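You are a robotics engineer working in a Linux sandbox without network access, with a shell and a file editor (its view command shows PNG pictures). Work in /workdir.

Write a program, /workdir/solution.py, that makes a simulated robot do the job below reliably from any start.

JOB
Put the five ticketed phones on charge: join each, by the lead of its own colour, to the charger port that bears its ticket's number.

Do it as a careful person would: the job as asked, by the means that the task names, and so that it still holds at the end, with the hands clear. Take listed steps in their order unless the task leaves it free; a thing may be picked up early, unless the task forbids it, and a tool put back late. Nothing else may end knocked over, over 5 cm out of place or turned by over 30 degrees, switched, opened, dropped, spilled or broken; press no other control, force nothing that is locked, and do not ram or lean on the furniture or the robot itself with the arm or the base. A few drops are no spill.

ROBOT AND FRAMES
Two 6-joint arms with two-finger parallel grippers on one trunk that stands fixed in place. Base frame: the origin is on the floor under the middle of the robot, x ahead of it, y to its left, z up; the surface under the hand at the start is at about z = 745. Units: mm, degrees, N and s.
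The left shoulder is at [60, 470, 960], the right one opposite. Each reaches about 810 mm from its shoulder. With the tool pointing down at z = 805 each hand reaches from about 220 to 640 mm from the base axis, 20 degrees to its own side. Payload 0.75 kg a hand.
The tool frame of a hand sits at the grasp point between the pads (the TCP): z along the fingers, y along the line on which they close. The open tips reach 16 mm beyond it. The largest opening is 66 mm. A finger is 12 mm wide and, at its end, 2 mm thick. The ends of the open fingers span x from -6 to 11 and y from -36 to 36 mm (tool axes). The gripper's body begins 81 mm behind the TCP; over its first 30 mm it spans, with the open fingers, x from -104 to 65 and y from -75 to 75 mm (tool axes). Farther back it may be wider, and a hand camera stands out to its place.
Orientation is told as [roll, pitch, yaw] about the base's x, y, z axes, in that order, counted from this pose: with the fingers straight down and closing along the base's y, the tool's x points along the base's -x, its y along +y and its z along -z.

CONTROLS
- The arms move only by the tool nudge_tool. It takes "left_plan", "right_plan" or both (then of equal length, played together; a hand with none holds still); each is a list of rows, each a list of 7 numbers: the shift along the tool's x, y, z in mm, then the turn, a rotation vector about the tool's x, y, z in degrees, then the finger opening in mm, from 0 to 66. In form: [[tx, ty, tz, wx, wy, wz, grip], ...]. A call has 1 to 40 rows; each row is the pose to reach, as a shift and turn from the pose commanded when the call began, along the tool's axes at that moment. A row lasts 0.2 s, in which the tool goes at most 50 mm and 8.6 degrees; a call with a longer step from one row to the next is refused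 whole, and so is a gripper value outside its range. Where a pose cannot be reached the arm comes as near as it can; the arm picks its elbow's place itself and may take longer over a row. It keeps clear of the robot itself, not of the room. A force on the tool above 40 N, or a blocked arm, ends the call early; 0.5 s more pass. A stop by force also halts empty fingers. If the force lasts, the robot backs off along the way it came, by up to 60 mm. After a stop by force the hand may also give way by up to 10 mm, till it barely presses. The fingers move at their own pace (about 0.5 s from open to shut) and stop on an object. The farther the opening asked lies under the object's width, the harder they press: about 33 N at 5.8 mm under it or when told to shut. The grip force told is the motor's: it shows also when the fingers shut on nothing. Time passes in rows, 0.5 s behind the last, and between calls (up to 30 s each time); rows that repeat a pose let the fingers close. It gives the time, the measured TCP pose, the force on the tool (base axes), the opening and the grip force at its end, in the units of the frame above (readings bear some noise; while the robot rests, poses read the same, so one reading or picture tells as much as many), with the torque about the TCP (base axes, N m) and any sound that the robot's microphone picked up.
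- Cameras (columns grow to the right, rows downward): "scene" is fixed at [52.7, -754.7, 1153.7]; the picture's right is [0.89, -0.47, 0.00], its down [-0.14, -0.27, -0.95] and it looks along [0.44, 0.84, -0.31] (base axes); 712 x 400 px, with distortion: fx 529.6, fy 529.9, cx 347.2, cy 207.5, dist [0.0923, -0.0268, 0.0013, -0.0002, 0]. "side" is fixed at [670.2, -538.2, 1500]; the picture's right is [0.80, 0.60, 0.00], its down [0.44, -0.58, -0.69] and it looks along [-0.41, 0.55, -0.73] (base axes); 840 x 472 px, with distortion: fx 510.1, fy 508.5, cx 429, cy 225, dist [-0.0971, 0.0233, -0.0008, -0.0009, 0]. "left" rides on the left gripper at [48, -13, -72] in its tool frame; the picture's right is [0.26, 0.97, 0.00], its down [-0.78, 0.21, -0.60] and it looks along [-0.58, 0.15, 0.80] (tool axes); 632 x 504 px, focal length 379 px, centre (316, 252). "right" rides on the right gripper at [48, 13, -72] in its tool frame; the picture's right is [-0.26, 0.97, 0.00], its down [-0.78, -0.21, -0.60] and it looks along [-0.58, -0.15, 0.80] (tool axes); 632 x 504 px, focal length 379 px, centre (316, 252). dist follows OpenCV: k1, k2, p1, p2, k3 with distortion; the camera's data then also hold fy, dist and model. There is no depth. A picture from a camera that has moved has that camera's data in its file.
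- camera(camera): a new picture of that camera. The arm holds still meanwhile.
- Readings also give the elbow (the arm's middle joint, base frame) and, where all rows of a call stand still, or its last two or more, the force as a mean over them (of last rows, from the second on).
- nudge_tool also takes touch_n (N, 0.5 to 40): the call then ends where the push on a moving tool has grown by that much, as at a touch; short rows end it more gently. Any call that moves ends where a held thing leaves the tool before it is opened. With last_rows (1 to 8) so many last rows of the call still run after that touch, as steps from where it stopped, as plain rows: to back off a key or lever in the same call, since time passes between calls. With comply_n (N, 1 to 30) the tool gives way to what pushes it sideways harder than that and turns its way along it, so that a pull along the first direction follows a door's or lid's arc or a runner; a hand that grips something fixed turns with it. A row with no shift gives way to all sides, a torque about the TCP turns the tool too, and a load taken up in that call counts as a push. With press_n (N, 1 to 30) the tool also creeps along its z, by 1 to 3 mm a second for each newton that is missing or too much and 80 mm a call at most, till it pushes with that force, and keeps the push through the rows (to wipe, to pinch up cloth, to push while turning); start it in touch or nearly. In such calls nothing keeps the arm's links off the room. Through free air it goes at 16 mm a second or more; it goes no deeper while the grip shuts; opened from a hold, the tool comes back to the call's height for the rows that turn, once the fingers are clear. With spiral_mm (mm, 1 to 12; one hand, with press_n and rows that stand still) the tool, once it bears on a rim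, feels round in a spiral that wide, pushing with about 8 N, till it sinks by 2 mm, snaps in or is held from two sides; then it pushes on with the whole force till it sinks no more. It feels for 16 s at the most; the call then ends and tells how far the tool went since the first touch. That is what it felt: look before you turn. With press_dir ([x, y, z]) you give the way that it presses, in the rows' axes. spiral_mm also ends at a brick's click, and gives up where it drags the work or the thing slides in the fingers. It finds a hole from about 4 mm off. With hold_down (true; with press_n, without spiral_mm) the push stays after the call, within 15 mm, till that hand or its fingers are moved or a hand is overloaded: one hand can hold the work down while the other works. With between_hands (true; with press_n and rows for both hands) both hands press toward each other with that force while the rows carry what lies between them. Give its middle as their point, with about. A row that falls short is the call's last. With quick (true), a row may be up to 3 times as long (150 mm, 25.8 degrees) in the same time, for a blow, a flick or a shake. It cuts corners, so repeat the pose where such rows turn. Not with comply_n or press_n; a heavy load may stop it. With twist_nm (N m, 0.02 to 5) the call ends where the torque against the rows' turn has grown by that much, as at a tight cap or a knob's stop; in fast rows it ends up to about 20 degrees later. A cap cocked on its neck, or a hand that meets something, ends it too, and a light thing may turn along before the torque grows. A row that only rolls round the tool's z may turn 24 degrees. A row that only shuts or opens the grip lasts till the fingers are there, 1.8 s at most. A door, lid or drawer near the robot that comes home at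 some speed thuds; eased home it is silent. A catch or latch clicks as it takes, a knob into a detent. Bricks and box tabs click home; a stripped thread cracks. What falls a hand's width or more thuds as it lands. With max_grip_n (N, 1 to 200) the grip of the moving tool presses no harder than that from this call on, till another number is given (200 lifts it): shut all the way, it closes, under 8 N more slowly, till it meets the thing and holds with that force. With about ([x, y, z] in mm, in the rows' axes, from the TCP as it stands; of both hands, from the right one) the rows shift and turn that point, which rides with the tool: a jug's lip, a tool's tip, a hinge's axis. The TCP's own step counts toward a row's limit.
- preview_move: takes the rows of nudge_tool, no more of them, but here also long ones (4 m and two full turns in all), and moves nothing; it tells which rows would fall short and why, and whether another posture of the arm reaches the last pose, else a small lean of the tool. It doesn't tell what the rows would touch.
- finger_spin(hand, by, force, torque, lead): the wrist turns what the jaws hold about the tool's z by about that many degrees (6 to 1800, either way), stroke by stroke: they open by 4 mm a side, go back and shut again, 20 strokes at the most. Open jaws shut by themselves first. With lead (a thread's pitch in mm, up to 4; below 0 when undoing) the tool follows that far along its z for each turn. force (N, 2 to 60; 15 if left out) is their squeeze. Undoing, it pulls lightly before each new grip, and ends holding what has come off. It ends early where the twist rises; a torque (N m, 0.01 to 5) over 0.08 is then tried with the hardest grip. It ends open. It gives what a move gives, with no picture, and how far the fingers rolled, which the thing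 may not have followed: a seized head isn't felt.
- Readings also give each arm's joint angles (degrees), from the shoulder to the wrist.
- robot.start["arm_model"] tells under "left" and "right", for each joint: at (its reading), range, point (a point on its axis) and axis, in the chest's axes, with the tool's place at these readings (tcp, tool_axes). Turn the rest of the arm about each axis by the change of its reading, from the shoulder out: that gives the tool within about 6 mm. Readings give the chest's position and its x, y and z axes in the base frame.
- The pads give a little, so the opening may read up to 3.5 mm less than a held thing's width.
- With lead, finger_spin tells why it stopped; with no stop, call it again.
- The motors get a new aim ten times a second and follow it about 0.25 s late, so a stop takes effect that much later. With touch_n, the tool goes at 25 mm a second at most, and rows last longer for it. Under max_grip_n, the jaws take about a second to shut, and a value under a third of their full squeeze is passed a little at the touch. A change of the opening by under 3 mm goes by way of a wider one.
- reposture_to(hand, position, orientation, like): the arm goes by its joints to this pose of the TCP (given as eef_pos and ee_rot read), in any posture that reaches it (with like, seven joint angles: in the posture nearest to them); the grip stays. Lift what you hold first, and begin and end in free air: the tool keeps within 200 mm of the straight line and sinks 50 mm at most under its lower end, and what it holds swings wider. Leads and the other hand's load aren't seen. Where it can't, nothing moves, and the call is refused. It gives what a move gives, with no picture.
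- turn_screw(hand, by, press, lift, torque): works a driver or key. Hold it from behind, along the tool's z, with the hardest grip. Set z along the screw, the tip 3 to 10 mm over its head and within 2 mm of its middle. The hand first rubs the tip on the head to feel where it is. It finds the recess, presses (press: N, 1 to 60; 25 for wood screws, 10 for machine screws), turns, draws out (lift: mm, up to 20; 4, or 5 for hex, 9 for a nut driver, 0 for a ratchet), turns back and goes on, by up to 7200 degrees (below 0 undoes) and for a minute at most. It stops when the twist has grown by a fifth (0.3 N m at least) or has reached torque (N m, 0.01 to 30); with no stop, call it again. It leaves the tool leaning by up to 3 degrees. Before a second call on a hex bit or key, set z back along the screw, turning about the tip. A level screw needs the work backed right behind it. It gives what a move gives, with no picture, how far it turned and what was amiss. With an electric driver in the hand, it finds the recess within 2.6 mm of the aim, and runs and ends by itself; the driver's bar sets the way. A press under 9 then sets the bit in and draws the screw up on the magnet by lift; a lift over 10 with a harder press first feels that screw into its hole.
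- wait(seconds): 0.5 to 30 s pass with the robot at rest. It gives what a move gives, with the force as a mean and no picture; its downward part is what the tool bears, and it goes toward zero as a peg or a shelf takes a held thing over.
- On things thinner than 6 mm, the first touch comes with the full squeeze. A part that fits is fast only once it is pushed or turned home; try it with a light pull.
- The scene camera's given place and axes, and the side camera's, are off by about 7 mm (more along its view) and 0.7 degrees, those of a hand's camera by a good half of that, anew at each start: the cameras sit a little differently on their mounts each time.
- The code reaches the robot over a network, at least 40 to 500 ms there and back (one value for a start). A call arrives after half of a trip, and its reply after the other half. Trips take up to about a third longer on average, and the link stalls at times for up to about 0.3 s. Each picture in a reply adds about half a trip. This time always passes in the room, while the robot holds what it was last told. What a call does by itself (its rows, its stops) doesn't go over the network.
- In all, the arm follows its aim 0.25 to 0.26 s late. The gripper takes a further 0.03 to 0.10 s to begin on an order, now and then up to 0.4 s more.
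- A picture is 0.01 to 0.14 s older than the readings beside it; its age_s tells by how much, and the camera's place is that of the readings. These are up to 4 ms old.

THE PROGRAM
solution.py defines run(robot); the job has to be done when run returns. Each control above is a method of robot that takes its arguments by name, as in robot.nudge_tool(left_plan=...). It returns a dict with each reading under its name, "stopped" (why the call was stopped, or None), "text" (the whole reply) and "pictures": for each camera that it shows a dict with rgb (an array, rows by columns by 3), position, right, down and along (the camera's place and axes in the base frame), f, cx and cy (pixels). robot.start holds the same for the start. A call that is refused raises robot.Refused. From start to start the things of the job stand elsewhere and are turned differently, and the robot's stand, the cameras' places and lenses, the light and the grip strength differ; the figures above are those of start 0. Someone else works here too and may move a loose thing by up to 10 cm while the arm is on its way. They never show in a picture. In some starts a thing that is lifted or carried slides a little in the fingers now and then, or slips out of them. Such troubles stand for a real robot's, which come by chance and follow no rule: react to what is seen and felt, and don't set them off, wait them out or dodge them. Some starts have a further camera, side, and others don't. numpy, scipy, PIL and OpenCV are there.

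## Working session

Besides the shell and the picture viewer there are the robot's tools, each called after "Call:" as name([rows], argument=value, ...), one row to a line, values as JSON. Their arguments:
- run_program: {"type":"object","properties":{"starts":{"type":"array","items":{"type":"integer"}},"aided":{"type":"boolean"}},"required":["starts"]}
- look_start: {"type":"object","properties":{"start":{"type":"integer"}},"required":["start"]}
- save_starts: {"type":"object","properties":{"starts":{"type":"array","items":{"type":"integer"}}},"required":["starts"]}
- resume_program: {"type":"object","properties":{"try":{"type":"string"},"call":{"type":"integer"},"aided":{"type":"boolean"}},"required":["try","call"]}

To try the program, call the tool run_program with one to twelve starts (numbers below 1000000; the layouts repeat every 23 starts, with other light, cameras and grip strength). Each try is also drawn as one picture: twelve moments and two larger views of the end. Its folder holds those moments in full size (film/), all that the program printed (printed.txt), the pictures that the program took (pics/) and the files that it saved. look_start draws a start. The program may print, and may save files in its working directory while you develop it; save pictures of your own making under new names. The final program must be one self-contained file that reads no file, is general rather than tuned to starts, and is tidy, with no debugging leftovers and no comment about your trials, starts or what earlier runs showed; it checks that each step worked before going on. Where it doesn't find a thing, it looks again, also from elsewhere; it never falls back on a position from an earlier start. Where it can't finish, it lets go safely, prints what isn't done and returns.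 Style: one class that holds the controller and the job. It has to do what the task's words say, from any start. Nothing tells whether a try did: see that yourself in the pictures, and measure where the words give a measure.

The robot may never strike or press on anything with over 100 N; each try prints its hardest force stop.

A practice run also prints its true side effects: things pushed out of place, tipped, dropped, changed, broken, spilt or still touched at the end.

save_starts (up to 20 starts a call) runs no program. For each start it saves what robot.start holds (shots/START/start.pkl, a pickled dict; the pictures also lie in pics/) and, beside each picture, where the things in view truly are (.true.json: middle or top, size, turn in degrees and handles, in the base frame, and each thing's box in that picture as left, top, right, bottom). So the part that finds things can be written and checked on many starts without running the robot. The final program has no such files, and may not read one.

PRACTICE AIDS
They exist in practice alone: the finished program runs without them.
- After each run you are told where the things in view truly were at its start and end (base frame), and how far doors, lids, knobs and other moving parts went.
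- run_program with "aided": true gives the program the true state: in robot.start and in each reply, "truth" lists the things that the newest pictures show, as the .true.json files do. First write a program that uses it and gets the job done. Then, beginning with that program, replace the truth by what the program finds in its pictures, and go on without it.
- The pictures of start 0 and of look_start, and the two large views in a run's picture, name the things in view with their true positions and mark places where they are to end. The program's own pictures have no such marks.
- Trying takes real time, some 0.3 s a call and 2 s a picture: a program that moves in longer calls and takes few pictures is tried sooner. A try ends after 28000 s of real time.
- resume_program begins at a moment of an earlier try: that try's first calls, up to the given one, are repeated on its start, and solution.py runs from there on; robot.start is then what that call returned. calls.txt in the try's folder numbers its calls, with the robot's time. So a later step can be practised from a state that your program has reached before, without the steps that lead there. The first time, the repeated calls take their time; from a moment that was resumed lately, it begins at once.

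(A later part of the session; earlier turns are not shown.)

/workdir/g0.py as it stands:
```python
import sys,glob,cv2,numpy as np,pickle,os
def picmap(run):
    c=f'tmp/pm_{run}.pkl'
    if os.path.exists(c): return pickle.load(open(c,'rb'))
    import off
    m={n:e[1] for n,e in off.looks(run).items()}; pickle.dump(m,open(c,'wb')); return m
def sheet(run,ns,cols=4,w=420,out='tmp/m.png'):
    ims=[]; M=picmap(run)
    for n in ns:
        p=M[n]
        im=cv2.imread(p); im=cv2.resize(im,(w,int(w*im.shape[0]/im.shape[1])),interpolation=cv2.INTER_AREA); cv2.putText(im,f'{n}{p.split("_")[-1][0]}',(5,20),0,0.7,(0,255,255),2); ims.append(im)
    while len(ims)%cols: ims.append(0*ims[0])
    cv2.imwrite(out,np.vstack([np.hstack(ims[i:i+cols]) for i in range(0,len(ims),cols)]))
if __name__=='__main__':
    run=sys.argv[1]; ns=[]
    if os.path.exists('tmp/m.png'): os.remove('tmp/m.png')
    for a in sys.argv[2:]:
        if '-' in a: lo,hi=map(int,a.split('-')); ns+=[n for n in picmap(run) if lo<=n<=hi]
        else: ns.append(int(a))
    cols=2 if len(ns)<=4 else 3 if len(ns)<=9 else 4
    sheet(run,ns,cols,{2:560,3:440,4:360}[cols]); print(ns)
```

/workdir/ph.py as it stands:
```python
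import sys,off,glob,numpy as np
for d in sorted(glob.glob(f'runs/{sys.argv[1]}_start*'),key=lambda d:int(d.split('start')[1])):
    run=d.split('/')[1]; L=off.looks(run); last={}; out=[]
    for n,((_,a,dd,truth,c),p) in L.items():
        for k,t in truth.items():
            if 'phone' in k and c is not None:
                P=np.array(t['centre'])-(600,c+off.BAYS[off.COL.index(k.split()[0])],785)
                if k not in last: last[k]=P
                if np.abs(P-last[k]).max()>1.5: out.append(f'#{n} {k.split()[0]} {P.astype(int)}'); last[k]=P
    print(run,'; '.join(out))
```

Call:
run_program(starts=[2,5,6,7,8,9,11,13,14,17,19,12], aided=true)

```text
start 2: the program ran to its end; ended at 1157 s after 637 calls; force stops 0; side effects: none; picture: runs/022_start2/film.png
truly, at the start (base frame, mm): red lead middle [301.0, -35.0, 749.0]; large red plug middle [400.0, 25.0, 749.0], turned -77.0 degrees; small red plug middle [440.0, -19.0, 749.0], turned -80.0 degrees; yellow lead middle [359.0, -283.0, 747.0]; large yellow plug middle [483.0, -245.0, 749.0], turned -85.0 degrees; small yellow plug middle [488.0, -297.0, 749.0], turned -85.0 degrees; blue lead middle [299.0, 313.0, 747.0]; large blue plug middle [427.0, 292.0, 749.0], turned -111.0 degrees; small blue plug middle [408.0, 243.0, 749.0], turned -111.0 degrees; green lead middle [302.0, 144.0, 747.0]; large green plug middle [419.0, 198.0, 749.0], turned -77.0 degrees; small green plug middle [430.0, 148.0, 749.0], turned -77.0 degrees; purple lead middle [314.0, -67.0, 747.0]; large purple plug middle [443.0, -75.0, 749.0], turned -101.0 degrees; small purple plug middle [429.0, -125.0, 749.0], turned -107.0 degrees; blue phone middle [600.0, -75.0, 785.0], turned -90.0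 degrees
truly, at the end (base frame, mm): red lead middle [444.0, 145.0, 765.0]; large red plug middle [516.0, 24.0, 785.0], turned -91.0 degrees; small red plug middle [515.0, 273.0, 785.0], turned 94.0 degrees; yellow lead middle [403.0, 134.0, 770.0]; large yellow plug middle [516.0, 117.0, 785.0], turned 90.0 degrees; small yellow plug middle [516.0, 184.0, 785.0], turned 92.0 degrees; blue lead middle [405.0, -69.0, 765.0]; large blue plug middle [516.0, -7.0, 785.0], turned 89.0 degrees; small blue plug middle [515.0, -74.0, 785.0], turned 88.0 degrees; green lead middle [428.0, -4.0, 762.0]; large green plug middle [516.0, 86.0, 785.0], turned -91.0 degrees; small green plug middle [515.0, -164.0, 785.0], turned 84.0 degrees; purple lead middle [425.0, -98.0, 762.0]; large purple plug middle [515.0, 55.0, 785.0], turned 92.0 degrees; small purple plug middle [516.0, -254.0, 784.0], turned -93.0 degrees; stained battery middle [390.0, -480.0, 761.0], turned -90.0 degrees

start 5: the program ran to its end; ended at 1017 s after 623 calls; force stops 0; side effects: none; picture: runs/022_start5/film.png
truly, at the start (base frame, mm): red lead middle [311.0, -10.0, 747.0]; large red plug middle [435.0, 26.0, 749.0], turned -86.0 degrees; small red plug middle [438.0, -26.0, 749.0], turned -86.0 degrees; yellow lead middle [375.0, -360.0, 747.0]; large yellow plug middle [466.0, -267.0, 749.0], turned -56.0 degrees; small yellow plug middle [495.0, -310.0, 749.0], turned -56.0 degrees; blue lead middle [293.0, 298.0, 747.0]; large blue plug middle [421.0, 313.0, 749.0], turned -95.0 degrees; small blue plug middle [416.0, 261.0, 749.0], turned -95.0 degrees; green lead middle [355.0, 86.0, 747.0]; large green plug middle [481.0, 114.0, 749.0], turned -89.0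 degrees; small green plug middle [481.0, 62.0, 749.0], turned -89.0 degrees; purple lead middle [358.0, -115.0, 747.0]; large purple plug middle [487.0, -121.0, 749.0], turned -105.0 degrees; small purple plug middle [474.0, -172.0, 749.0], turned -105.0 degrees; yellow phone middle [600.0, 185.0, 785.0], turned -90.0 degrees
truly, at the end (base frame, mm): red lead middle [424.0, 148.0, 775.0]; large red plug middle [515.0, 24.0, 785.0], turned -90.0 degrees; small red plug middle [516.0, 274.0, 785.0], turned -88.0 degrees; yellow lead middle [404.0, 140.0, 766.0]; large yellow plug middle [515.0, 117.0, 785.0], turned 90.0 degrees; small yellow plug middle [516.0, 184.0, 785.0], turned 91.0 degrees; blue lead middle [405.0, -67.0, 766.0]; large blue plug middle [516.0, -7.0, 785.0], turned 89.0 degrees; small blue plug middle [516.0, -75.0, 785.0], turned 89.0 degrees; green lead middle [414.0, -24.0, 764.0]; large green plug middle [516.0, 86.0, 785.0], turned -90.0 degrees; small green plug middle [515.0, -163.0, 785.0], turned 81.0 degrees; purple lead middle [427.0, -93.0, 762.0]; large purple plug middle [515.0, 55.0, 785.0], turned 91.0 degrees; small purple plug middle [516.0, -255.0, 785.0], turned -91.0 degrees; stained battery middle [390.0, -480.0, 761.0], turned -90.0 degrees
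Setback with the large plug for bay 4: the right hand was stopped: stopped in row 9 (right hand): the held thing left the tool; the commanded pose is now the measured one

start 6: the program ran to its end; ended at 1222 s after 652 calls; force stops 0; side effects: none; picture: runs/022_start6/film.png
truly, at the start (base frame, mm): red lead middle [352.0, 51.0, 748.0]; large red plug middle [479.0, 75.0, 749.0], turned -89.0 degrees; small red plug middle [477.0, 23.0, 749.0], turned -90.0 degrees; yellow lead middle [354.0, -228.0, 748.0]; large yellow plug middle [476.0, -267.0, 749.0], turned -121.0 degrees; small yellow plug middle [453.0, -313.0, 749.0], turned -121.0 degrees; blue lead middle [355.0, 385.0, 747.0]; large blue plug middle [477.0, 343.0, 749.0], turned -120.0 degrees; small blue plug middle [451.0, 299.0, 749.0], turned -120.0 degrees; green lead middle [277.0, 84.0, 748.0]; large green plug middle [379.0, 164.0, 749.0], turned -64.0 degrees; small green plug middle [401.0, 116.0, 749.0], turned -63.0 degrees; purple lead middle [315.0, -135.0, 748.0]; large purple plug middle [452.0, -121.0, 749.0], turned -95.0 degrees; small purple plug middle [428.0, -168.0, 749.0], turned -93.0 degrees; blue phone middle [600.0, -75.0, 785.0], turned -90.0 degrees
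truly, at the end (base frame, mm): red lead middle [423.0, 145.0, 771.0]; large red plug middle [515.0, 25.0, 784.0], turned -96.0 degrees; small red plug middle [516.0, 274.0, 784.0], turned -88.0 degrees; yellow lead middle [404.0, 138.0, 767.0]; large yellow plug middle [516.0, 117.0, 785.0], turned 91.0 degrees; small yellow plug middle [516.0, 184.0, 785.0], turned 92.0 degrees; blue lead middle [395.0, -23.0, 768.0]; large blue plug middle [515.0, -6.0, 785.0], turned -95.0 degrees; small blue plug middle [516.0, -74.0, 785.0], turned 89.0 degrees; green lead middle [406.0, -40.0, 762.0]; large green plug middle [516.0, 86.0, 785.0], turned -88.0 degrees; small green plug middle [516.0, -164.0, 785.0], turned -90.0 degrees; purple lead middle [429.0, -101.0, 758.0]; large purple plug middle [516.0, 55.0, 785.0], turned 91.0 degrees; small purple plug middle [516.0, -255.0, 784.0], turned -91.0 degrees; stained battery middle [390.0, -480.0, 761.0], turned -90.0 degrees
Setback with the small plug for bay 5: the other hand did not get hold of it

start 7: the program ran to its end; ended at 1861 s after 962 calls; force stops 0; side effects: none; picture: runs/022_start7/film.png
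truly, at the start (base frame, mm): red lead middle [295.0, 2.0, 747.0]; large red plug middle [413.0, 55.0, 749.0], turned -77.0 degrees; small red plug middle [424.0, 5.0, 749.0], turned -77.0 degrees; yellow lead middle [332.0, -226.0, 747.0]; large yellow plug middle [460.0, -210.0, 749.0], turned -94.0 degrees; small yellow plug middle [456.0, -262.0, 749.0], turned -94.0 degrees; blue lead middle [358.0, 253.0, 747.0]; large blue plug middle [458.0, 342.0, 749.0], turned -59.0 degrees; small blue plug middle [475.0, 293.0, 749.0], turned -62.0 degrees; green lead middle [354.0, 210.0, 749.0]; large green plug middle [483.0, 233.0, 749.0], turned -93.0 degrees; small green plug middle [478.0, 181.0, 749.0], turned -94.0 degrees; purple lead middle [358.0, -67.0, 747.0]; large purple plug middle [480.0, -24.0, 749.0], turned -82.0 degrees; small purple plug middle [487.0, -75.0, 749.0], turned -82.0 degrees; blue phone middle [600.0, -75.0, 785.0], turned -90.0 degrees
truly, at the end (base frame, mm): red lead middle [421.0, 139.0, 775.0]; large red plug middle [515.0, 25.0, 785.0], turned -93.0 degrees; small red plug middle [516.0, 273.0, 784.0], turned -82.0 degrees; yellow lead middle [406.0, 118.0, 767.0]; large yellow plug middle [515.0, 117.0, 784.0], turned -90.0 degrees; small yellow plug middle [516.0, 184.0, 785.0], turned -88.0 degrees; blue lead middle [407.0, 15.0, 771.0]; large blue plug middle [516.0, -7.0, 785.0], turned -90.0 degrees; small blue plug middle [515.0, -72.0, 785.0], turned -100.0 degrees; green lead middle [424.0, -49.0, 761.0]; large green plug middle [516.0, 86.0, 785.0], turned -89.0 degrees; small green plug middle [515.0, -166.0, 785.0], turned 97.0 degrees; purple lead middle [426.0, -97.0, 760.0]; large purple plug middle [515.0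, 55.0, 785.0], turned 91.0 degrees; small purple plug middle [516.0, -254.0, 785.0], turned -91.0 degrees; stained battery middle [390.0, -480.0, 761.0], turned -90.0 degrees
Setback with the small plug for bay 2: the fingers came down on something
Setback with the small plug for bay 4: the fingers closed on another lead
Setback with the small plug for bay 4: the fingers did not close on it alone

start 8: the program ran to its end; ended at 1419 s after 699 calls; force stops 0; side effects: none; picture: runs/022_start8/film.png
truly, at the start (base frame, mm): red lead middle [348.0, 32.0, 748.0]; large red plug middle [468.0, 78.0, 749.0], turned -80.0 degrees; small red plug middle [477.0, 27.0, 749.0], turned -80.0 degrees; yellow lead middle [288.0, -316.0, 747.0]; large yellow plug middle [373.0, -218.0, 749.0], turned -53.0 degrees; small yellow plug middle [405.0, -260.0, 749.0], turned -53.0 degrees; blue lead middle [345.0, 220.0, 747.0]; large blue plug middle [442.0, 306.0, 749.0], turned -60.0 degrees; small blue plug middle [468.0, 260.0, 749.0], turned -60.0 degrees; green lead middle [272.0, 59.0, 748.0]; large green plug middle [378.0, 134.0, 749.0], turned -67.0 degrees; small green plug middle [396.0, 84.0, 749.0], turned -65.0 degrees; purple lead middle [277.0, -156.0, 747.0]; large purple plug middle [378.0, -75.0, 749.0], turned -63.0 degrees; small purple plug middle [401.0, -121.0, 749.0], turned -63.0 degrees; blue phone middle [600.0, -75.0, 785.0], turned -90.0 degrees
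truly, at the end (base frame, mm): red lead middle [440.0, 131.0, 765.0]; large red plug middle [514.0, 24.0, 784.0], turned -88.0 degrees; small red plug middle [516.0, 274.0, 784.0], turned -87.0 degrees; yellow lead middle [403.0, 135.0, 768.0]; large yellow plug middle [516.0, 117.0, 785.0], turned 90.0 degrees; small yellow plug middle [515.0, 184.0, 785.0], turned 93.0 degrees; blue lead middle [392.0, -50.0, 779.0]; large blue plug middle [515.0, -6.0, 785.0], turned 88.0 degrees; small blue plug middle [513.0, -75.0, 785.0], turned -92.0 degrees; green lead middle [418.0, -7.0, 761.0]; large green plug middle [516.0, 86.0, 784.0], turned -92.0 degrees; small green plug middle [515.0, -163.0, 785.0], turned -97.0 degrees; purple lead middle [439.0, -101.0, 773.0]; large purple plug middle [515.0, 54.0, 785.0], turned 93.0 degrees; small purple plug middle [516.0, -254.0, 784.0], turned 89.0 degrees; stained battery middle [390.0, -480.0, 761.0], turned -90.0 degrees
Setback with the small plug for bay 5: the fingers did not close on it alone

start 9: the program ran to its end; ended at 1013 s after 577 calls; force stops 0; side effects: none; picture: runs/022_start9/film.png
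truly, at the start (base frame, mm): red lead middle [289.0, -2.0, 747.0]; large red plug middle [387.0, 82.0, 749.0], turned -61.0 degrees; small red plug middle [412.0, 37.0, 749.0], turned -61.0 degrees; yellow lead middle [360.0, -269.0, 747.0]; large yellow plug middle [479.0, -218.0, 749.0], turned -78.0 degrees; small yellow plug middle [489.0, -269.0, 749.0], turned -78.0 degrees; blue lead middle [268.0, 272.0, 747.0]; large blue plug middle [397.0, 289.0, 749.0], turned -94.0 degrees; small blue plug middle [392.0, 237.0, 749.0], turned -94.0 degrees; green lead middle [338.0, 160.0, 747.0]; large green plug middle [465.0, 185.0, 749.0], turned -91.0 degrees; small green plug middle [464.0, 133.0, 749.0], turned -91.0 degrees; purple lead middle [349.0, -46.0, 747.0]; large purple plug middle [463.0, 23.0, 749.0], turned -94.0 degrees; small purple plug middle [460.0, -29.0, 749.0], turned -94.0 degrees; green phone middle [600.0, -165.0, 785.0], turned -90.0 degrees
truly, at the end (base frame, mm): red lead middle [418.0, 145.0, 776.0]; large red plug middle [516.0, 25.0, 785.0], turned -95.0 degrees; small red plug middle [516.0, 274.0, 785.0], turned -87.0 degrees; yellow lead middle [433.0, 87.0, 772.0]; large yellow plug middle [516.0, 117.0, 785.0], turned 90.0 degrees; small yellow plug middle [516.0, 184.0, 785.0], turned 92.0 degrees; blue lead middle [417.0, 11.0, 765.0]; large blue plug middle [516.0, -7.0, 785.0], turned -90.0 degrees; small blue plug middle [516.0, -75.0, 785.0], turned 89.0 degrees; green lead middle [437.0, -17.0, 760.0]; large green plug middle [516.0, 86.0, 785.0], turned -90.0 degrees; small green plug middle [515.0, -165.0, 785.0], turned 88.0 degrees; purple lead middle [428.0, -74.0, 775.0]; large purple plug middle [515.0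, 56.0, 785.0], turned -95.0 degrees; small purple plug middle [514.0, -252.0, 785.0], turned -99.0 degrees; stained battery middle [390.0, -480.0, 761.0], turned -90.0 degrees
Setback with the small plug for bay 4: the right hand was stopped: stopped in row 10 (right hand): the held thing left the tool; the commanded pose is now the measured one

start 11: the program ran to its end; ended at 1145 s after 640 calls; force stops 0; side effects: none; picture: runs/022_start11/film.png
truly, at the start (base frame, mm): red lead middle [308.0, 61.0, 747.0]; large red plug middle [430.0, 21.0, 749.0], turned -120.0 degrees; small red plug middle [404.0, -24.0, 749.0], turned -120.0 degrees; yellow lead middle [345.0, -309.0, 747.0]; large yellow plug middle [443.0, -224.0, 749.0], turned -61.0 degrees; small yellow plug middle [468.0, -270.0, 749.0], turned -61.0 degrees; blue lead middle [331.0, 281.0, 748.0]; large blue plug middle [457.0, 316.0, 749.0], turned -85.0 degrees; small blue plug middle [458.0, 264.0, 749.0], turned -85.0 degrees; green lead middle [284.0, 206.0, 748.0]; large green plug middle [407.0, 210.0, 749.0], turned -101.0 degrees; small green plug middle [409.0, 159.0, 749.0], turned -100.0 degrees; purple lead middle [348.0, -61.0, 747.0]; large purple plug middle [473.0, -93.0, 749.0], turned -116.0 degrees; small purple plug middle [450.0, -140.0, 749.0], turned -116.0 degrees; blue phone middle [600.0, -75.0, 785.0], turned -90.0 degrees
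truly, at the end (base frame, mm): red lead middle [444.0, 124.0, 774.0]; large red plug middle [515.0, 24.0, 784.0], turned -92.0 degrees; small red plug middle [516.0, 274.0, 785.0], turned -88.0 degrees; yellow lead middle [452.0, 92.0, 771.0]; large yellow plug middle [516.0, 117.0, 785.0], turned 88.0 degrees; small yellow plug middle [516.0, 185.0, 785.0], turned 92.0 degrees; blue lead middle [441.0, 12.0, 774.0]; large blue plug middle [516.0, -7.0, 784.0], turned 89.0 degrees; small blue plug middle [516.0, -74.0, 785.0], turned 87.0 degrees; green lead middle [414.0, -32.0, 759.0]; large green plug middle [516.0, 85.0, 785.0], turned -88.0 degrees; small green plug middle [515.0, -161.0, 785.0], turned 75.0 degrees; purple lead middle [427.0, -98.0, 761.0]; large purple plug middle [516.0, 55.0, 785.0], turned 92.0 degrees; small purple plug middle [516.0, -255.0, 785.0], turned -90.0 degrees; stained battery middle [390.0, -480.0, 761.0], turned -90.0 degrees

start 13: the program ran to its end; ended at 1169 s after 611 calls; force stops 0; side effects: none; picture: runs/022_start13/film.png
truly, at the start (base frame, mm): red lead middle [287.0, -28.0, 747.0]; large red plug middle [410.0, 10.0, 749.0], turned -84.0 degrees; small red plug middle [415.0, -41.0, 749.0], turned -84.0 degrees; yellow lead middle [359.0, -286.0, 747.0]; large yellow plug middle [441.0, -186.0, 749.0], turned -51.0 degrees; small yellow plug middle [474.0, -227.0, 749.0], turned -51.0 degrees; blue lead middle [271.0, 198.0, 747.0]; large blue plug middle [385.0, 260.0, 749.0], turned -73.0 degrees; small blue plug middle [399.0, 210.0, 749.0], turned -73.0 degrees; green lead middle [271.0, 107.0, 747.0]; large green plug middle [394.0, 145.0, 749.0], turned -84.0 degrees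; small green plug middle [399.0, 93.0, 749.0], turned -84.0 degrees; purple lead middle [334.0, -127.0, 747.0]; large purple plug middle [456.0, -84.0, 749.0], turned -82.0 degrees; small purple plug middle [463.0, -135.0, 749.0], turned -82.0 degrees; yellow phone middle [600.0, 185.0, 785.0], turned -90.0 degrees
truly, at the end (base frame, mm): red lead middle [445.0, 146.0, 768.0]; large red plug middle [516.0, 24.0, 784.0], turned -91.0 degrees; small red plug middle [515.0, 274.0, 785.0], turned -87.0 degrees; yellow lead middle [404.0, 137.0, 767.0]; large yellow plug middle [516.0, 117.0, 785.0], turned 90.0 degrees; small yellow plug middle [516.0, 184.0, 785.0], turned 92.0 degrees; blue lead middle [392.0, -43.0, 767.0]; large blue plug middle [516.0, -8.0, 784.0], turned -88.0 degrees; small blue plug middle [516.0, -76.0, 785.0], turned 90.0 degrees; green lead middle [405.0, -39.0, 764.0]; large green plug middle [516.0, 86.0, 785.0], turned -89.0 degrees; small green plug middle [516.0, -164.0, 785.0], turned -93.0 degrees; purple lead middle [434.0, -92.0, 759.0]; large purple plug middle [516.0, 54.0, 785.0], turned 92.0 degrees; small purple plug middle [516.0, -255.0, 785.0], turned -91.0 degrees; stained battery middle [390.0, -480.0, 761.0], turned -90.0 degrees

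start 14: the program ran to its end; ended at 969 s after 564 calls; force stops 0; side effects: none; picture: runs/022_start14/film.png
truly, at the start (base frame, mm): red lead middle [295.0, -5.0, 747.0]; large red plug middle [424.0, 9.0, 749.0], turned -96.0 degrees; small red plug middle [418.0, -43.0, 749.0], turned -96.0 degrees; yellow lead middle [295.0, -313.0, 747.0]; large yellow plug middle [386.0, -221.0, 749.0], turned -56.0 degrees; small yellow plug middle [415.0, -264.0, 749.0], turned -56.0 degrees; blue lead middle [281.0, 351.0, 747.0]; large blue plug middle [407.0, 320.0, 749.0], turned -115.0 degrees; small blue plug middle [384.0, 273.0, 749.0], turned -115.0 degrees; green lead middle [318.0, 243.0, 747.0]; large green plug middle [444.0, 218.0, 749.0], turned -113.0 degrees; small green plug middle [424.0, 170.0, 749.0], turned -113.0 degrees; purple lead middle [326.0, -104.0, 747.0]; large purple plug middle [453.0, -129.0, 749.0], turned -113.0 degrees; small purple plug middle [433.0, -177.0, 749.0], turned -113.0 degrees; blue phone middle [600.0, -75.0, 785.0], turned -90.0 degrees
truly, at the end (base frame, mm): red lead middle [433.0, 137.0, 764.0]; large red plug middle [516.0, 24.0, 785.0], turned -91.0 degrees; small red plug middle [516.0, 275.0, 785.0], turned -89.0 degrees; yellow lead middle [400.0, 139.0, 770.0]; large yellow plug middle [515.0, 117.0, 785.0], turned 91.0 degrees; small yellow plug middle [516.0, 184.0, 785.0], turned 92.0 degrees; blue lead middle [393.0, -35.0, 770.0]; large blue plug middle [515.0, -7.0, 785.0], turned -89.0 degrees; small blue plug middle [514.0, -76.0, 785.0], turned 89.0 degrees; green lead middle [427.0, -3.0, 767.0]; large green plug middle [516.0, 86.0, 785.0], turned -90.0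 degrees; small green plug middle [516.0, -164.0, 785.0], turned 87.0 degrees; purple lead middle [418.0, -102.0, 769.0]; large purple plug middle [516.0, 55.0, 785.0], turned -89.0 degrees; small purple plug middle [516.0, -254.0, 785.0], turned -91.0 degrees; stained battery middle [390.0, -480.0, 761.0], turned -90.0 degrees

start 17: the program ran to its end; ended at 1004 s after 582 calls; force stops 0; side effects: none; picture: runs/022_start17/film.png
truly, at the start (base frame, mm): red lead middle [343.0, 37.0, 748.0]; large red plug middle [473.0, 42.0, 749.0], turned -100.0 degrees; small red plug middle [462.0, -9.0, 749.0], turned -98.0 degrees; yellow lead middle [332.0, -292.0, 747.0]; large yellow plug middle [458.0, -261.0, 749.0], turned -88.0 degrees; small yellow plug middle [460.0, -313.0, 749.0], turned -88.0 degrees; blue lead middle [377.0, 368.0, 747.0]; large blue plug middle [507.0, 363.0, 749.0], turned -104.0 degrees; small blue plug middle [494.0, 313.0, 749.0], turned -104.0 degrees; green lead middle [309.0, 81.0, 748.0]; large green plug middle [406.0, 166.0, 749.0], turned -58.0 degrees; small green plug middle [431.0, 121.0, 749.0], turned -65.0 degrees; purple lead middle [354.0, -158.0, 747.0]; large purple plug middle [464.0, -90.0, 749.0], turned -70.0 degrees; small purple plug middle [482.0, -140.0, 749.0], turned -70.0 degrees; green phone middle [600.0, -165.0, 785.0], turned -90.0 degrees
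truly, at the end (base frame, mm): red lead middle [428.0, 131.0, 763.0]; large red plug middle [516.0, 24.0, 785.0], turned -91.0 degrees; small red plug middle [515.0, 271.0, 784.0], turned -76.0 degrees; yellow lead middle [401.0, 146.0, 768.0]; large yellow plug middle [516.0, 117.0, 785.0], turned 90.0 degrees; small yellow plug middle [516.0, 184.0, 785.0], turned 91.0 degrees; blue lead middle [392.0, -45.0, 776.0]; large blue plug middle [515.0, -7.0, 785.0], turned 89.0 degrees; small blue plug middle [516.0, -75.0, 785.0], turned -90.0 degrees; green lead middle [431.0, -42.0, 759.0]; large green plug middle [516.0, 86.0, 785.0], turned -89.0 degrees; small green plug middle [515.0, -164.0, 786.0], turned 89.0 degrees; purple lead middle [425.0, -93.0, 757.0]; large purple plug middle [516.0, 55.0, 785.0], turned 92.0 degrees; small purple plug middle [515.0, -254.0, 784.0], turned -96.0 degrees; stained battery middle [390.0, -480.0, 761.0], turned -90.0 degrees

start 19: the program ran to its end; ended at 1101 s after 638 calls; force stops 0; side effects: none; picture: runs/022_start19/film.png
truly, at the start (base frame, mm): red lead middle [332.0, 43.0, 749.0]; large red plug middle [459.0, 65.0, 749.0], turned -89.0 degrees; small red plug middle [458.0, 18.0, 749.0], turned -93.0 degrees; yellow lead middle [285.0, -248.0, 747.0]; large yellow plug middle [394.0, -179.0, 749.0], turned -69.0 degrees; small yellow plug middle [413.0, -227.0, 749.0], turned -69.0 degrees; blue lead middle [322.0, 264.0, 747.0]; large blue plug middle [426.0, 340.0, 749.0], turned -66.0 degrees; small blue plug middle [448.0, 293.0, 749.0], turned -66.0 degrees; green lead middle [337.0, 126.0, 748.0]; large green plug middle [445.0, 200.0, 749.0], turned -63.0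 degrees; small green plug middle [463.0, 150.0, 749.0], turned -66.0 degrees; purple lead middle [318.0, -6.0, 748.0]; large purple plug middle [440.0, -39.0, 749.0], turned -117.0 degrees; small purple plug middle [420.0, -89.0, 749.0], turned -111.0 degrees; blue phone middle [600.0, -75.0, 785.0], turned -90.0 degrees
truly, at the end (base frame, mm): red lead middle [446.0, 123.0, 771.0]; large red plug middle [516.0, 24.0, 785.0], turned -90.0 degrees; small red plug middle [515.0, 274.0, 784.0], turned -88.0 degrees; yellow lead middle [400.0, 139.0, 770.0]; large yellow plug middle [515.0, 117.0, 785.0], turned 89.0 degrees; small yellow plug middle [516.0, 184.0, 785.0], turned 93.0 degrees; blue lead middle [405.0, -66.0, 764.0]; large blue plug middle [516.0, -6.0, 784.0], turned 87.0 degrees; small blue plug middle [516.0, -76.0, 785.0], turned 89.0 degrees; green lead middle [453.0, 5.0, 771.0]; large green plug middle [515.0, 86.0, 785.0], turned -90.0 degrees; small green plug middle [516.0, -164.0, 785.0], turned -92.0 degrees; purple lead middle [448.0, -63.0, 775.0]; large purple plug middle [516.0, 56.0, 785.0], turned -92.0 degrees; small purple plug middle [516.0, -253.0, 785.0], turned -94.0 degrees; stained battery middle [390.0, -480.0, 761.0], turned -90.0 degrees
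Setback with the small plug for bay 2: the right hand cannot reach that far

start 12: the program ran to its end; ended at 1151 s after 617 calls; force stops 0; side effects: none; picture: runs/022_start12/film.png
truly, at the start (base frame, mm): red lead middle [347.0, -48.0, 747.0]; large red plug middle [466.0, 0.0, 749.0], turned -80.0 degrees; small red plug middle [476.0, -51.0, 749.0], turned -80.0 degrees; yellow lead middle [349.0, -353.0, 747.0]; large yellow plug middle [451.0, -272.0, 749.0], turned -63.0 degrees; small yellow plug middle [474.0, -319.0, 749.0], turned -63.0 degrees; blue lead middle [327.0, 217.0, 748.0]; large blue plug middle [428.0, 294.0, 749.0], turned -70.0 degrees; small blue plug middle [454.0, 249.0, 749.0], turned -67.0 degrees; green lead middle [318.0, 171.0, 748.0]; large green plug middle [446.0, 151.0, 749.0], turned -110.0 degrees; small green plug middle [427.0, 103.0, 749.0], turned -110.0 degrees; purple lead middle [343.0, -156.0, 747.0]; large purple plug middle [471.0, -134.0, 749.0], turned -92.0 degrees; small purple plug middle [469.0, -186.0, 749.0], turned -92.0 degrees; yellow phone middle [600.0, 135.0, 785.0], turned -90.0 degrees
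truly, at the end (base frame, mm): red lead middle [433.0, 80.0, 765.0]; large red plug middle [515.0, -26.0, 784.0], turned -91.0 degrees; small red plug middle [515.0, 223.0, 785.0], turned -83.0 degrees; yellow lead middle [425.0, 43.0, 767.0]; large yellow plug middle [516.0, 67.0, 785.0], turned 90.0 degrees; small yellow plug middle [515.0, 133.0, 785.0], turned 100.0 degrees; blue lead middle [442.0, -60.0, 778.0]; large blue plug middle [515.0, -57.0, 785.0], turned -91.0 degrees; small blue plug middle [514.0, -126.0, 785.0], turned 90.0 degrees; green lead middle [424.0, -63.0, 768.0]; large green plug middle [516.0, 36.0, 785.0], turned -91.0 degrees; small green plug middle [516.0, -214.0, 785.0], turned 89.0 degrees; purple lead middle [418.0, -149.0, 763.0]; large purple plug middle [515.0, 5.0, 785.0], turned -90.0 degrees; small purple plug middle [515.0, -304.0, 784.0], turned -93.0 degrees; stained battery middle [390.0, -530.0, 761.0], turned -90.0 degrees
```

```bash
cd /workdir; python s1.py 022 | cut -c1-150 | grep -vE "direct [0-9.]*> SNAP$|PHONES|passed [0-9.]*> P SNAP$"; python ph.py 022
```

```text
== runs/022_start2
CROSS ['red/purple 45:2']
136 t261 large red [-117,-28,5][0,-1,13] <l laid 7.5 CABLE>
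161 t309 large red [-167,1,4][0,2,20] <l direct 0.1> f
411 t749 large purple [-70,-126,3][-1,-1,24] <r laid 6.6 CABLE>
605 t1098 INSPECT []
== runs/022_start5
CROSS []
217 t363 large yellow [-51,-317,3][-1,-2,34] <r passed 0.0> !the right hand was stopped: stopped in row 9
510 t842 large blue [-128,193,4][0,-1,60] <l passed 0.1> P f SNAP
591 t964 INSPECT []
== runs/022_start6
CROSS ['blue/green 101:0', 'yellow/purple 37:40', 'yellow/green 11:4', 'red/green 64:46', 'red/yellow 2:12']
85 t168 small red [-38,-32,3][-1,1,6] <l direct 0.3> P !the other hand did not get hold of it')
288 t547 large green [-140,116,5][-2,-5,63] <l laid 7.1 CABLE>
466 t863 large yellow [-42,-328,3][1,0,-48] <r laid 9.9 CABLE>
619 t1158 INSPECT []
== runs/022_start7
CROSS ['blue/green 4:255']
219 t408 small green [-38,125,4][0,0,-3] <l passed 0.0> !the fingers came down on something')
335 t618 small blue [-42,242,3][0,-1,28] <l laid 0.1> nomeet
363 t686 small blue [-187,-151,2][1,-2,-68] <r direct 0.1> f SNAP
480 t886 large yellow [-56,-266,4][0,3,-4] <r laid 7.2 CABLE>
563 t1045 small yellow [-88,-284,4][0,0,-59] <l laid 9.8 CABLE> !the fingers closed on another lead')
597 t1118 small yellow [-89,-283,4][0,1,-59] <l laid 8.9 CABLE> POP POP
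623 t1176 INSPECT ['large blue', 'large yellow', 'small yellow']
676 t1284 large blue [-138,-36,4][0,4,46] <r laid 13.8 CABLE>
756 t1446 large yellow [-74,11,10][90,-4,1] <l laid 7.1 CABLE>
851 t1648 small yellow [-180,-115,4][0,4,-12] <l laid 12.5 CABLE> !the fingers did not close on it alone')
929 t1801 INSPECT []
== runs/022_start8
CROSS ['yellow/green 6:0', 'red/green 64:60', 'red/yellow 0:9']
171 t322 small red [-39,-22,4][0,-2,35] <r laid 0.4> !the fingers did not close on it alone')
196 t391 small red [-20,-43,4][0,-2,35] <r laid 1.9> nomeet
472 t969 small purple [-119,-187,5][92,2,-48] <r passed 1.2> P P SNAP
537 t1102 small blue [-50,210,5][1,-3,30] <l laid 1.6> nomeet
667 t1358 INSPECT []
== runs/022_start9
CROSS []
456 t785 small yellow [-50,-300,5][0,-3,-46] <r laid 3.0> !the right hand was stopped: stopped in row 1
544 t951 INSPECT []
== runs/022_start11
CROSS ['blue/green 85:35']
356 t622 large purple [-41,-146,4][0,1,13] <r laid 7.0 CABLE>
443 t775 small blue [-70,197,3][0,0,80] <l laid 3.3> nomeet
476 t850 small blue [-46,-91,4][0,0,-30] <r direct 0.1> P P SNAP
608 t1088 INSPECT []
== runs/022_start12
CROSS ['blue/green 83:34']
180 t341 small red [-41,-54,4][0,1,13] <r laid 0.1> nomeet
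356 t674 small purple [-47,-191,4][0,4,-2] <r laid 6.6 CABLE>
585 t1089 INSPECT []
== runs/022_start13
CROSS []
120 t247 small green [-117,39,3][0,3,2] <l laid 0.4> nomeet
186 t372 large green [-146,115,4][0,-2,74] <l laid 7.0 CABLE>
364 t712 small purple [-53,-189,3][0,0,8] <r laid 7.3 CABLE>
578 t1102 INSPECT []
== runs/022_start14
CROSS []
456 t781 large purple [-60,-182,5][0,-3,7] <r laid 1.1> nomeet
531 t910 INSPECT []
== runs/022_start17
CROSS ['yellow/green 5:0', 'red/green 99:93', 'red/yellow 0:8']
300 t505 small blue [-23,256,4][1,2,-13] <l laid 0.6> nomeet
549 t943 INSPECT []
== runs/022_start19
CROSS ['red/purple 44:28', 'red/green 10:58', 'red/yellow 0:2']
37 t68 small green [-54,99,3][0,2,24] <l passed 0.0> P !the right hand cannot reach that far')
150 t272 large red [-72,-25,5][0,2,87] <l laid 0.0> nomeet
222 t405 small red [-37,-48,4][0,0,44] <r laid 1.2> nomeet
448 t793 small purple [-99,-148,3][0,19,-54] <r passed 1.0> SNAP
606 t1047 INSPECT []
022_start2 
022_start5 
022_start6 
022_start7 #409 blue [-14   0   0]; #444 blue [0 1 0]; #594 blue [-2  0  0]; #630 blue [-120   -1  -12]; #645 blue [-55   0   0]; #655 blue [0 0 0]
022_start8 #625 blue [-3  0  0]
022_start9 
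022_start11 
022_start12 
022_start13 
022_start14 
022_start17 
022_start19 
```

View /workdir/runs/022_start11/film.png

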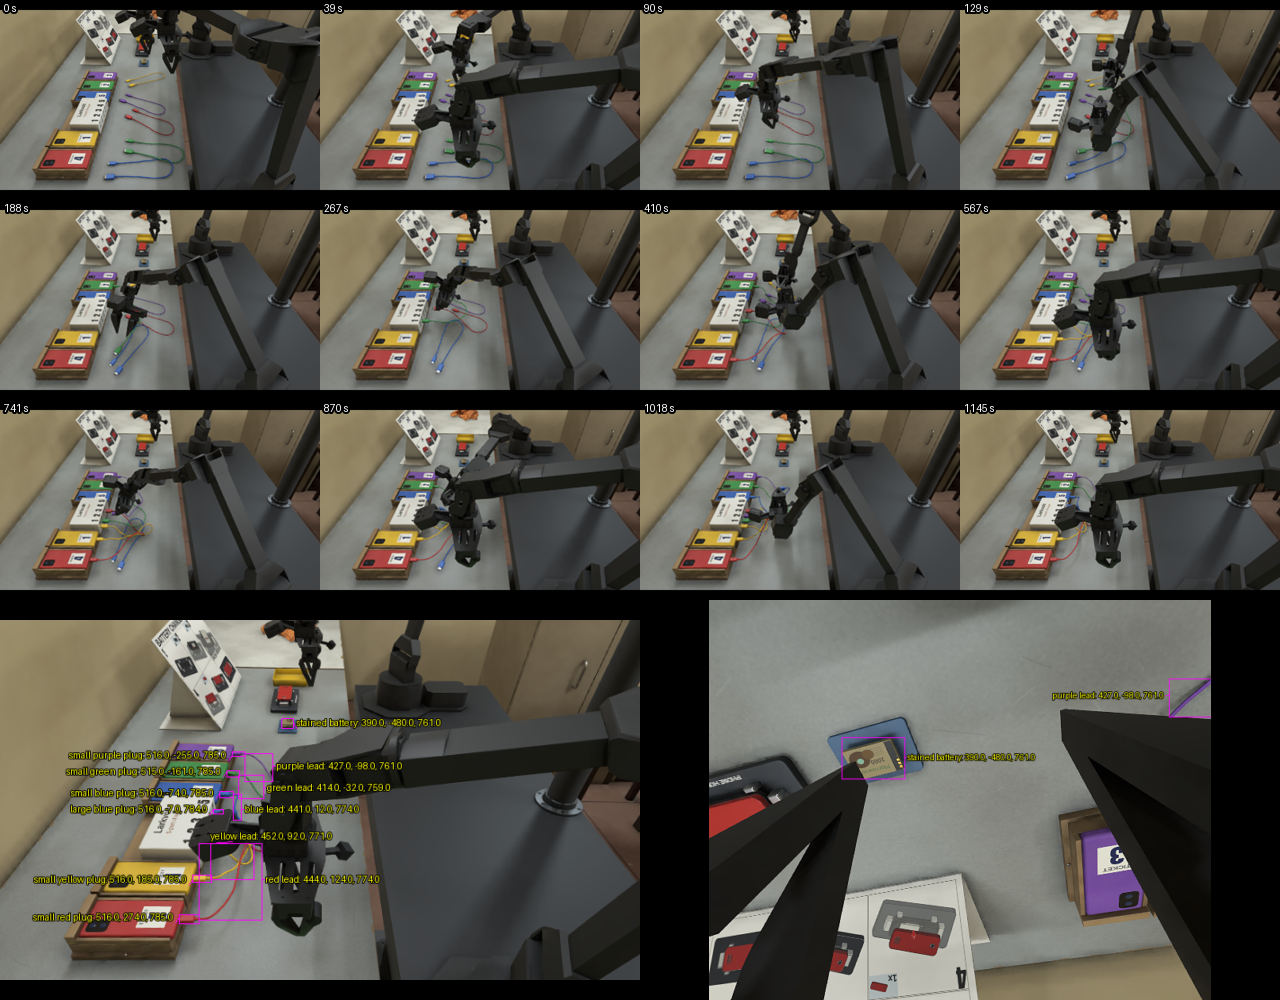

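```bash
cd /workdir; awk '/^CK 161 /{p=1} /^CK 2[0-9][0-9] /{p=0} p' runs/022_start2/notes.txt | grep -E "tip|FEED|held|heard|TRIED" | cut -c1-170 | tail -22; awk '/^CK 597 /{p=1} /^CK 623 /{p=0} p' runs/022_start7/notes.txt | cut -c1-250; python g0.py 022_start7 563-632
```

```text
      #187 tip [ 0.9  0.1 -0.2] F [ 1.5 -3.8 -0.9] M [-60. -10. -40.] e [-0.4 -1.   0.9 -0.1 -0.4  0.1] w 16.1
      #188 tip [ 1.8  0.  -0.2] F [-4.9  3.2 -0.4] M [30. 70. 10.] e [-0.8  0.7 -0.4 -0.1 -0.3 -0.1] w 16.1
      #189 tip [ 2.  -0.1 -0.2] F [-4.2  3.   0.4] M [40. 70. 30.] e [-0.8  0.8 -0.5 -0.1 -0.2 -0. ] w 16.1
      #190 tip [ 2.7 -0.3 -0. ] F [-5.2  3.2  0. ] M [50. 40. 40.] e [-1.1  0.7 -0.4 -0.4 -0.1  0.2] w 16.1
      #191 tip [ 3.  -0.4  0.1] F [-4.7  1.1 -0.2] M [ 40. 100.  60.] e [-1.2  0.6 -0.4 -0.3 -0.  -0.2] w 16.1
      #192 tip [ 3.2 -0.5  0.1] F [-7.8  4.  -0.4] M [-20.  30. -30.] e [-1.7  0.5 -0.2 -0.7 -0.4  0.4] w 16.1
      #193 tip [ 4.4 -0.3  0. ] F [-8.4  2.1  0.2] M [  0. 160.  40.] e [-2.1  0.3 -0.2 -1.1 -0.7  0.4] w 16.1
      #194 tip [ 4.9 -0.5  0.1] F [-9.9  5.1  0.2] M [ 90. 140. 100.] e [-2.1  0.6 -0.8 -1.  -0.5  0.3] w 16.1
      #195 tip [ 5.  -0.2  0.1] F [-10.5   4.7   1.5] M [110. 110.  70.] e [-2.2  0.6 -0.8 -1.  -0.4  0.3] w 16.1
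      #196 tip [ 5.4 -0.2  0.1] F [-9.9  3.  -0.5] M [ 40. 230. 100.] e [-2.6  0.5 -0.8 -1.3 -0.4 -0. ] w 16.1
      #197 tip [ 5.8 -0.5  0. ] F [-11.5   3.1   0.3] M [ 30. 180.  10.] e [-3.2  0.4 -0.8 -1.5 -0.5  0.3] w 16.1
      #198 tip [ 6.  -0.5  0. ] F [-12.9   3.5  -0.8] M [ 60. 160. -20.] e [-3.2  0.4 -0.8 -1.5 -0.6  0.2] w 16.1
      #199 tip [ 8.3 -0.2  0.2] F [-11.8   1.9  -3.6] M [-10. 270. -60.] e [-3.5  0.1 -0.6 -1.8 -0.7  0.3] w 16.1
      #200 tip [ 9.6 -0.4  0.2] F [-14.9   5.   -2.5] M [-40. 250. -40.] e [-3.6  0.3 -0.9 -1.8 -0.6  0.3] w 16.1
      #201 tip [ 9.7 -0.4  0.1] F [-17.6   6.5   0.5] M [-30. 220. -10.] e [-3.7  0.2 -0.8 -1.8 -0.8  0.2] w 16.1
      #202 tip [ 9.8 -0.4  0. ] F [-19.3   7.1   0. ] M [ 90. 300.  10.] e [-4.1  0.2 -0.9 -2.2 -1.1  0.3] w 16.1
      #203 tip [ 9.9 -0.5 -0.1] F [-25.    9.7   1.7] M [-40. 300. -80.] e [-4.7  0.2 -1.1 -2.5 -1.4  0.2] w 16.1
      #204 tip [10.3 -0.6 -0. ] F [-24.4   6.5   2.8] M [170. 450.  70.] e [-5.1  0.  -1.  -2.8 -1.8  0. ] w 16.1
      #205 tip [10.   0.4 -0.4] F [-10.2   9.5   4.9] M [60. 60. 10.] e [-0.   0.1 -0.4  0.2 -0.8 -0.1] w 16.1
 FEED left large red [0. 0.] from [-2.5  0.3 -0.3] to [10.   0.4 -0.4] no False calls 22
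 held True [-18.2  -0.6  16. ] [  1.5 -32.7  -0.5] 0.79 [  0.6 -30.9  39.9] [-0.3 -1.8  1.9] TRUE [ -0.6 -30.7  40. ] yaw 2.0 tilt 91 z[35. 45.]
TRIED large red True t382
CK 597 t1118 ADVANCE small yellow
  #598 l t1122 [-207.2  317.5  219.1] [-0.1 -0.2  0.2] want [ -748 -2442  3149] miss [  3  23 -47  -1   7  22] F [1.5 0.  0.6] w 66.0 j5 72 
  #599 r t1125 [-112.1 -272.   126.6] [ 0.1 -0.5  0.5] want [ 1460  3325 -2466] miss [ 25 -29  13 -30 -30 -13] F [-2.3 -1.9  0.5] w 65.7 j5 57 
  #600 look r 57 [ 0.1 -0.1  0. ] [-0.2 -0.1  0.3]
   fit small yellow [ -88.8 -283.     3.7] [  0.4  -0.3 -59.5] q 0.92 (0.94 0.86) m 1.07 looks 1 cpu 0.1
  #601 r t1128 [-156.9 -308.5  124.1] [-0.1 -0.1 -0.3] want [ -43 -886 1406] miss [ -8  11   6 -17 -18  31] F [ 2.   1.4 -0.6] w 65.7 j5 52 
  #602 look r 45 [ 0. -0.  0.] [-0.1 -0.1  0.2]
   fit small yellow [ -88.7 -283.     3.6] [  0.4   0.6 -59. ] q 0.90 (0.96 0.76) m 1.05 looks 2 cpu 0.2
 found small yellow [ -88.7 -283.     3.6] [  0.4   0.6 -59. ] TRUE [ -89.6 -283.6    4. ] yaw -60.0 tilt 90 z[0. 8.]
   covers [(0, 29, 32), (5, 23, 29), (10, 23, 32), (15, 20, 26), (20, 20, 26), (25, 17, 23), (30, 11, 38), (35, 8, 38), (40, 8, 35), (45, 8, 32), (50, 8, 32), (55, 8, 32), (60, 8, 32), (65, 11, 32), (70, 8, 14), (75, 8, 14), (80, 8, 14), (85, 5, 17),
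 leg right passed cost 17.9 grip 16.4 [ 5.8  0.  14.2] [ 0. 12.  0.] 26.235479782294927 behind 1 draw 0 body cpu 0.4
  #603 r t1132 [-137.4 -226.7  125.6] [ 0.1 -0.5  0.4] want [  741  1024 -1639] miss [ -4  10 -28 -31 -18 -30] F [-1.7 -1.2  0. ] w 65.7 j5 58 
  #604 look r 81 [ 0.  -0.1  0. ] [0.3 0.1 0. ]
   covers [(5, 29, 29), (10, 23, 26), (15, 20, 26), (20, 20, 26), (25, 20, 23), (30, 11, 38), (35, 5, 35), (40, 5, 32), (45, 8, 32), (50, 5, 29), (55, 5, 29), (60, 8, 29), (65, 8, 32), (70, 8, 17), (75, 8, 14), (80, 8, 14), (85, 5, 11), (90, 8, 11), 
 leg right passed cost 16.8 grip 15.3 [ 5.8  0.  14.2] [ 0. 12.  0.] 26.235479782294927 behind 1 draw 0 body cpu 0.4
  #605 r t1135 [ -97.6 -208.3  125.2] [-0.1 -0.2 -0.3] want [ -164   732 -1226] miss [ -9  14 -28 -23   8  26] F [-2.8 -1.7  0. ] w 65.7 j5 63 
  #606 look r 67 [ 0.  -0.1 -0. ] [-0.1  0.1 -0.1]
   covers [(10, 29, 29), (15, 32, 32), (40, 8, 23), (45, 8, 20), (50, 17, 20), (55, 5, 17), (60, 11, 20), (65, 20, 20), (70, 5, 17), (80, 14, 17), (85, 5, 5), (90, 5, 11), (95, 5, 11), (100, 8, 8), (105, 5, 11), (110, 8, 8), (115, 5, 11), (120, 8, 32
 leg right passed cost 16.2 grip 14.7 [ 5.8  0.  14.2] [ 0. 12.  0.] 26.235479782294927 behind 1 draw 4 body cpu 0.5
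  #607 r t1139 [-218.9 -246.9  230.4] [-0.1 -0.3  0.2] want [  792 -2665  1879] miss [ 20 -40  43 -31 -16   4] F [1.3 1.9 0.3] w 65.7 j5 71 
  #608 look r 81 [-0.1  0.1  0.1] [0.2 0.  0.1]
   covers [(10, 29, 29), (15, 32, 32), (40, 17, 20), (45, 11, 17), (50, 11, 20), (55, 8, 20), (60, 8, 17), (90, 8, 11), (95, 8, 11), (100, 8, 14), (105, 8, 8), (110, 8, 11), (115, 5, 17), (120, 8, 20), (125, 8, 23), (130, 14, 20), (135, 8, 32), (140,
 leg left laid down cost 12.9 grip 8.9 [-152.9   -0.6   15.4] [ -0. -25.   0.] 15 behind 150 draw 171 CABLE cpu 0.4
  #609 r t1144 [-199.3 -419.7  214.9] [ 0.  -0.2 -0.4] want [-2748 -1487  1995] miss [ 18 -14  -1  -9  -8  59] F [1.3 1.4 1.1] w 65.7 j5 66 
  #610 l t1150 [-183.1 -130.3   71.7] [ -0.1 -24.7 -59.1] want [ 4211  5889 -5532] miss [18  1 21  0  4 15] F [-0.1  0.1  0.4] w 29.2 j5 44 
  #611 look l 29 [ 0.  -0.1  0.2] [-0.3 -0.3 -0.2]
   approach [ -88.7 -283.     3.6] [  0.4   0.6 -59. ] TRUE [ -89.6 -283.6    4. ] yaw -60.0 tilt 90 z[0. 8.] goal [-167.9 -152.1   19.3] [ -0. -25. -59.]
 grip 1 -> 0.1 25.6 F [-0.4  0.9  0.9]
  #613 l t1155 [-166.3 -152.5   32.2] [ -0.2 -25.  -59. ] want [  -34   985 -1104] miss [-20   7 -54  45  46 -46] F [-1.4  3.5  1.4] w 0.1 j5 45 
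  #614 l t1156 [-166.4 -152.7   28.9] [ -0.2 -25.  -58.8] want [ 10  50 -11] miss [ -6 -11   1 -15 -27  34] F [-1.7  2.6  0.8] w 0.1 j5 45 
     trim to [-166.3 -154.8   11.1] off [ 1.5 -0.6  1.6]
   settled 1.6 above
 grip 15 -> 15.1 0.1 F [-2.3  2.7  1.3]
  #616 l t1159 [-168.1 -150.9   19.6] [ -0.2 -24.3 -58.8] want [  8 111 -48] miss [ -2 -30  54  -4 -16  10] F [-2.7  5.   2.3] w 15.1 j5 45 
     trim to [-166.3 -154.8    3.1] off [-0.3  1.4  0.3]
   settled 0.3 above
 grip 0 -> 1.4 33.4 F [-1.4  5.   2.2]
  #618 look l 0 [-0. -0. -0.] [0. 0. 0.]
    heard 619 ['heard: pop']
  #619 l t1167 [-256.7   -5.1   62.8] [ -0.4 -24.3 -58.6] want [  145 -3320  5554] miss [  9  25  -1  31 -35  -2] F [ 2.2 -3.1 -1.1] w 1.3 j5 22 
 spot [-225. -120.    0.] [0.  0.  2.5] cpu 0.1
    heard 620 ['heard: pop']
  #620 l t1171 [-342.5 -117.   101.4] [  0.6 -26.8   5. ] want [ 2544  2802 -4823] miss [-339 -641  -84    6  718 -420] F [7.4 7.8 3.5] w 1.3 j5 77 
  #621 l t1172 [-342.6 -117.   101.4] [  0.6 -26.8   5.1] want [339 793  73] miss [-338 -789  -80   37  850 -484] F [8.4 8.7 1.9] w 1.3 j5 77 
 grip 13.3 -> 13.2 0.0 F [7.6 4.6 1.4]
  #623 l t1176 [-395.3 -130.3  165.8] [ -1.4 -25.3   3.3] want [ 189 -361 -517] miss [314 -29 -46 141 -49  46] F [ 1.8  0.8 -1.4] w 13.2 j5 85 
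[566, 568, 570, 572, 575, 585, 590, 592, 594, 597, 600, 602, 604, 606, 608, 611, 618, 626, 628, 630, 632]
```

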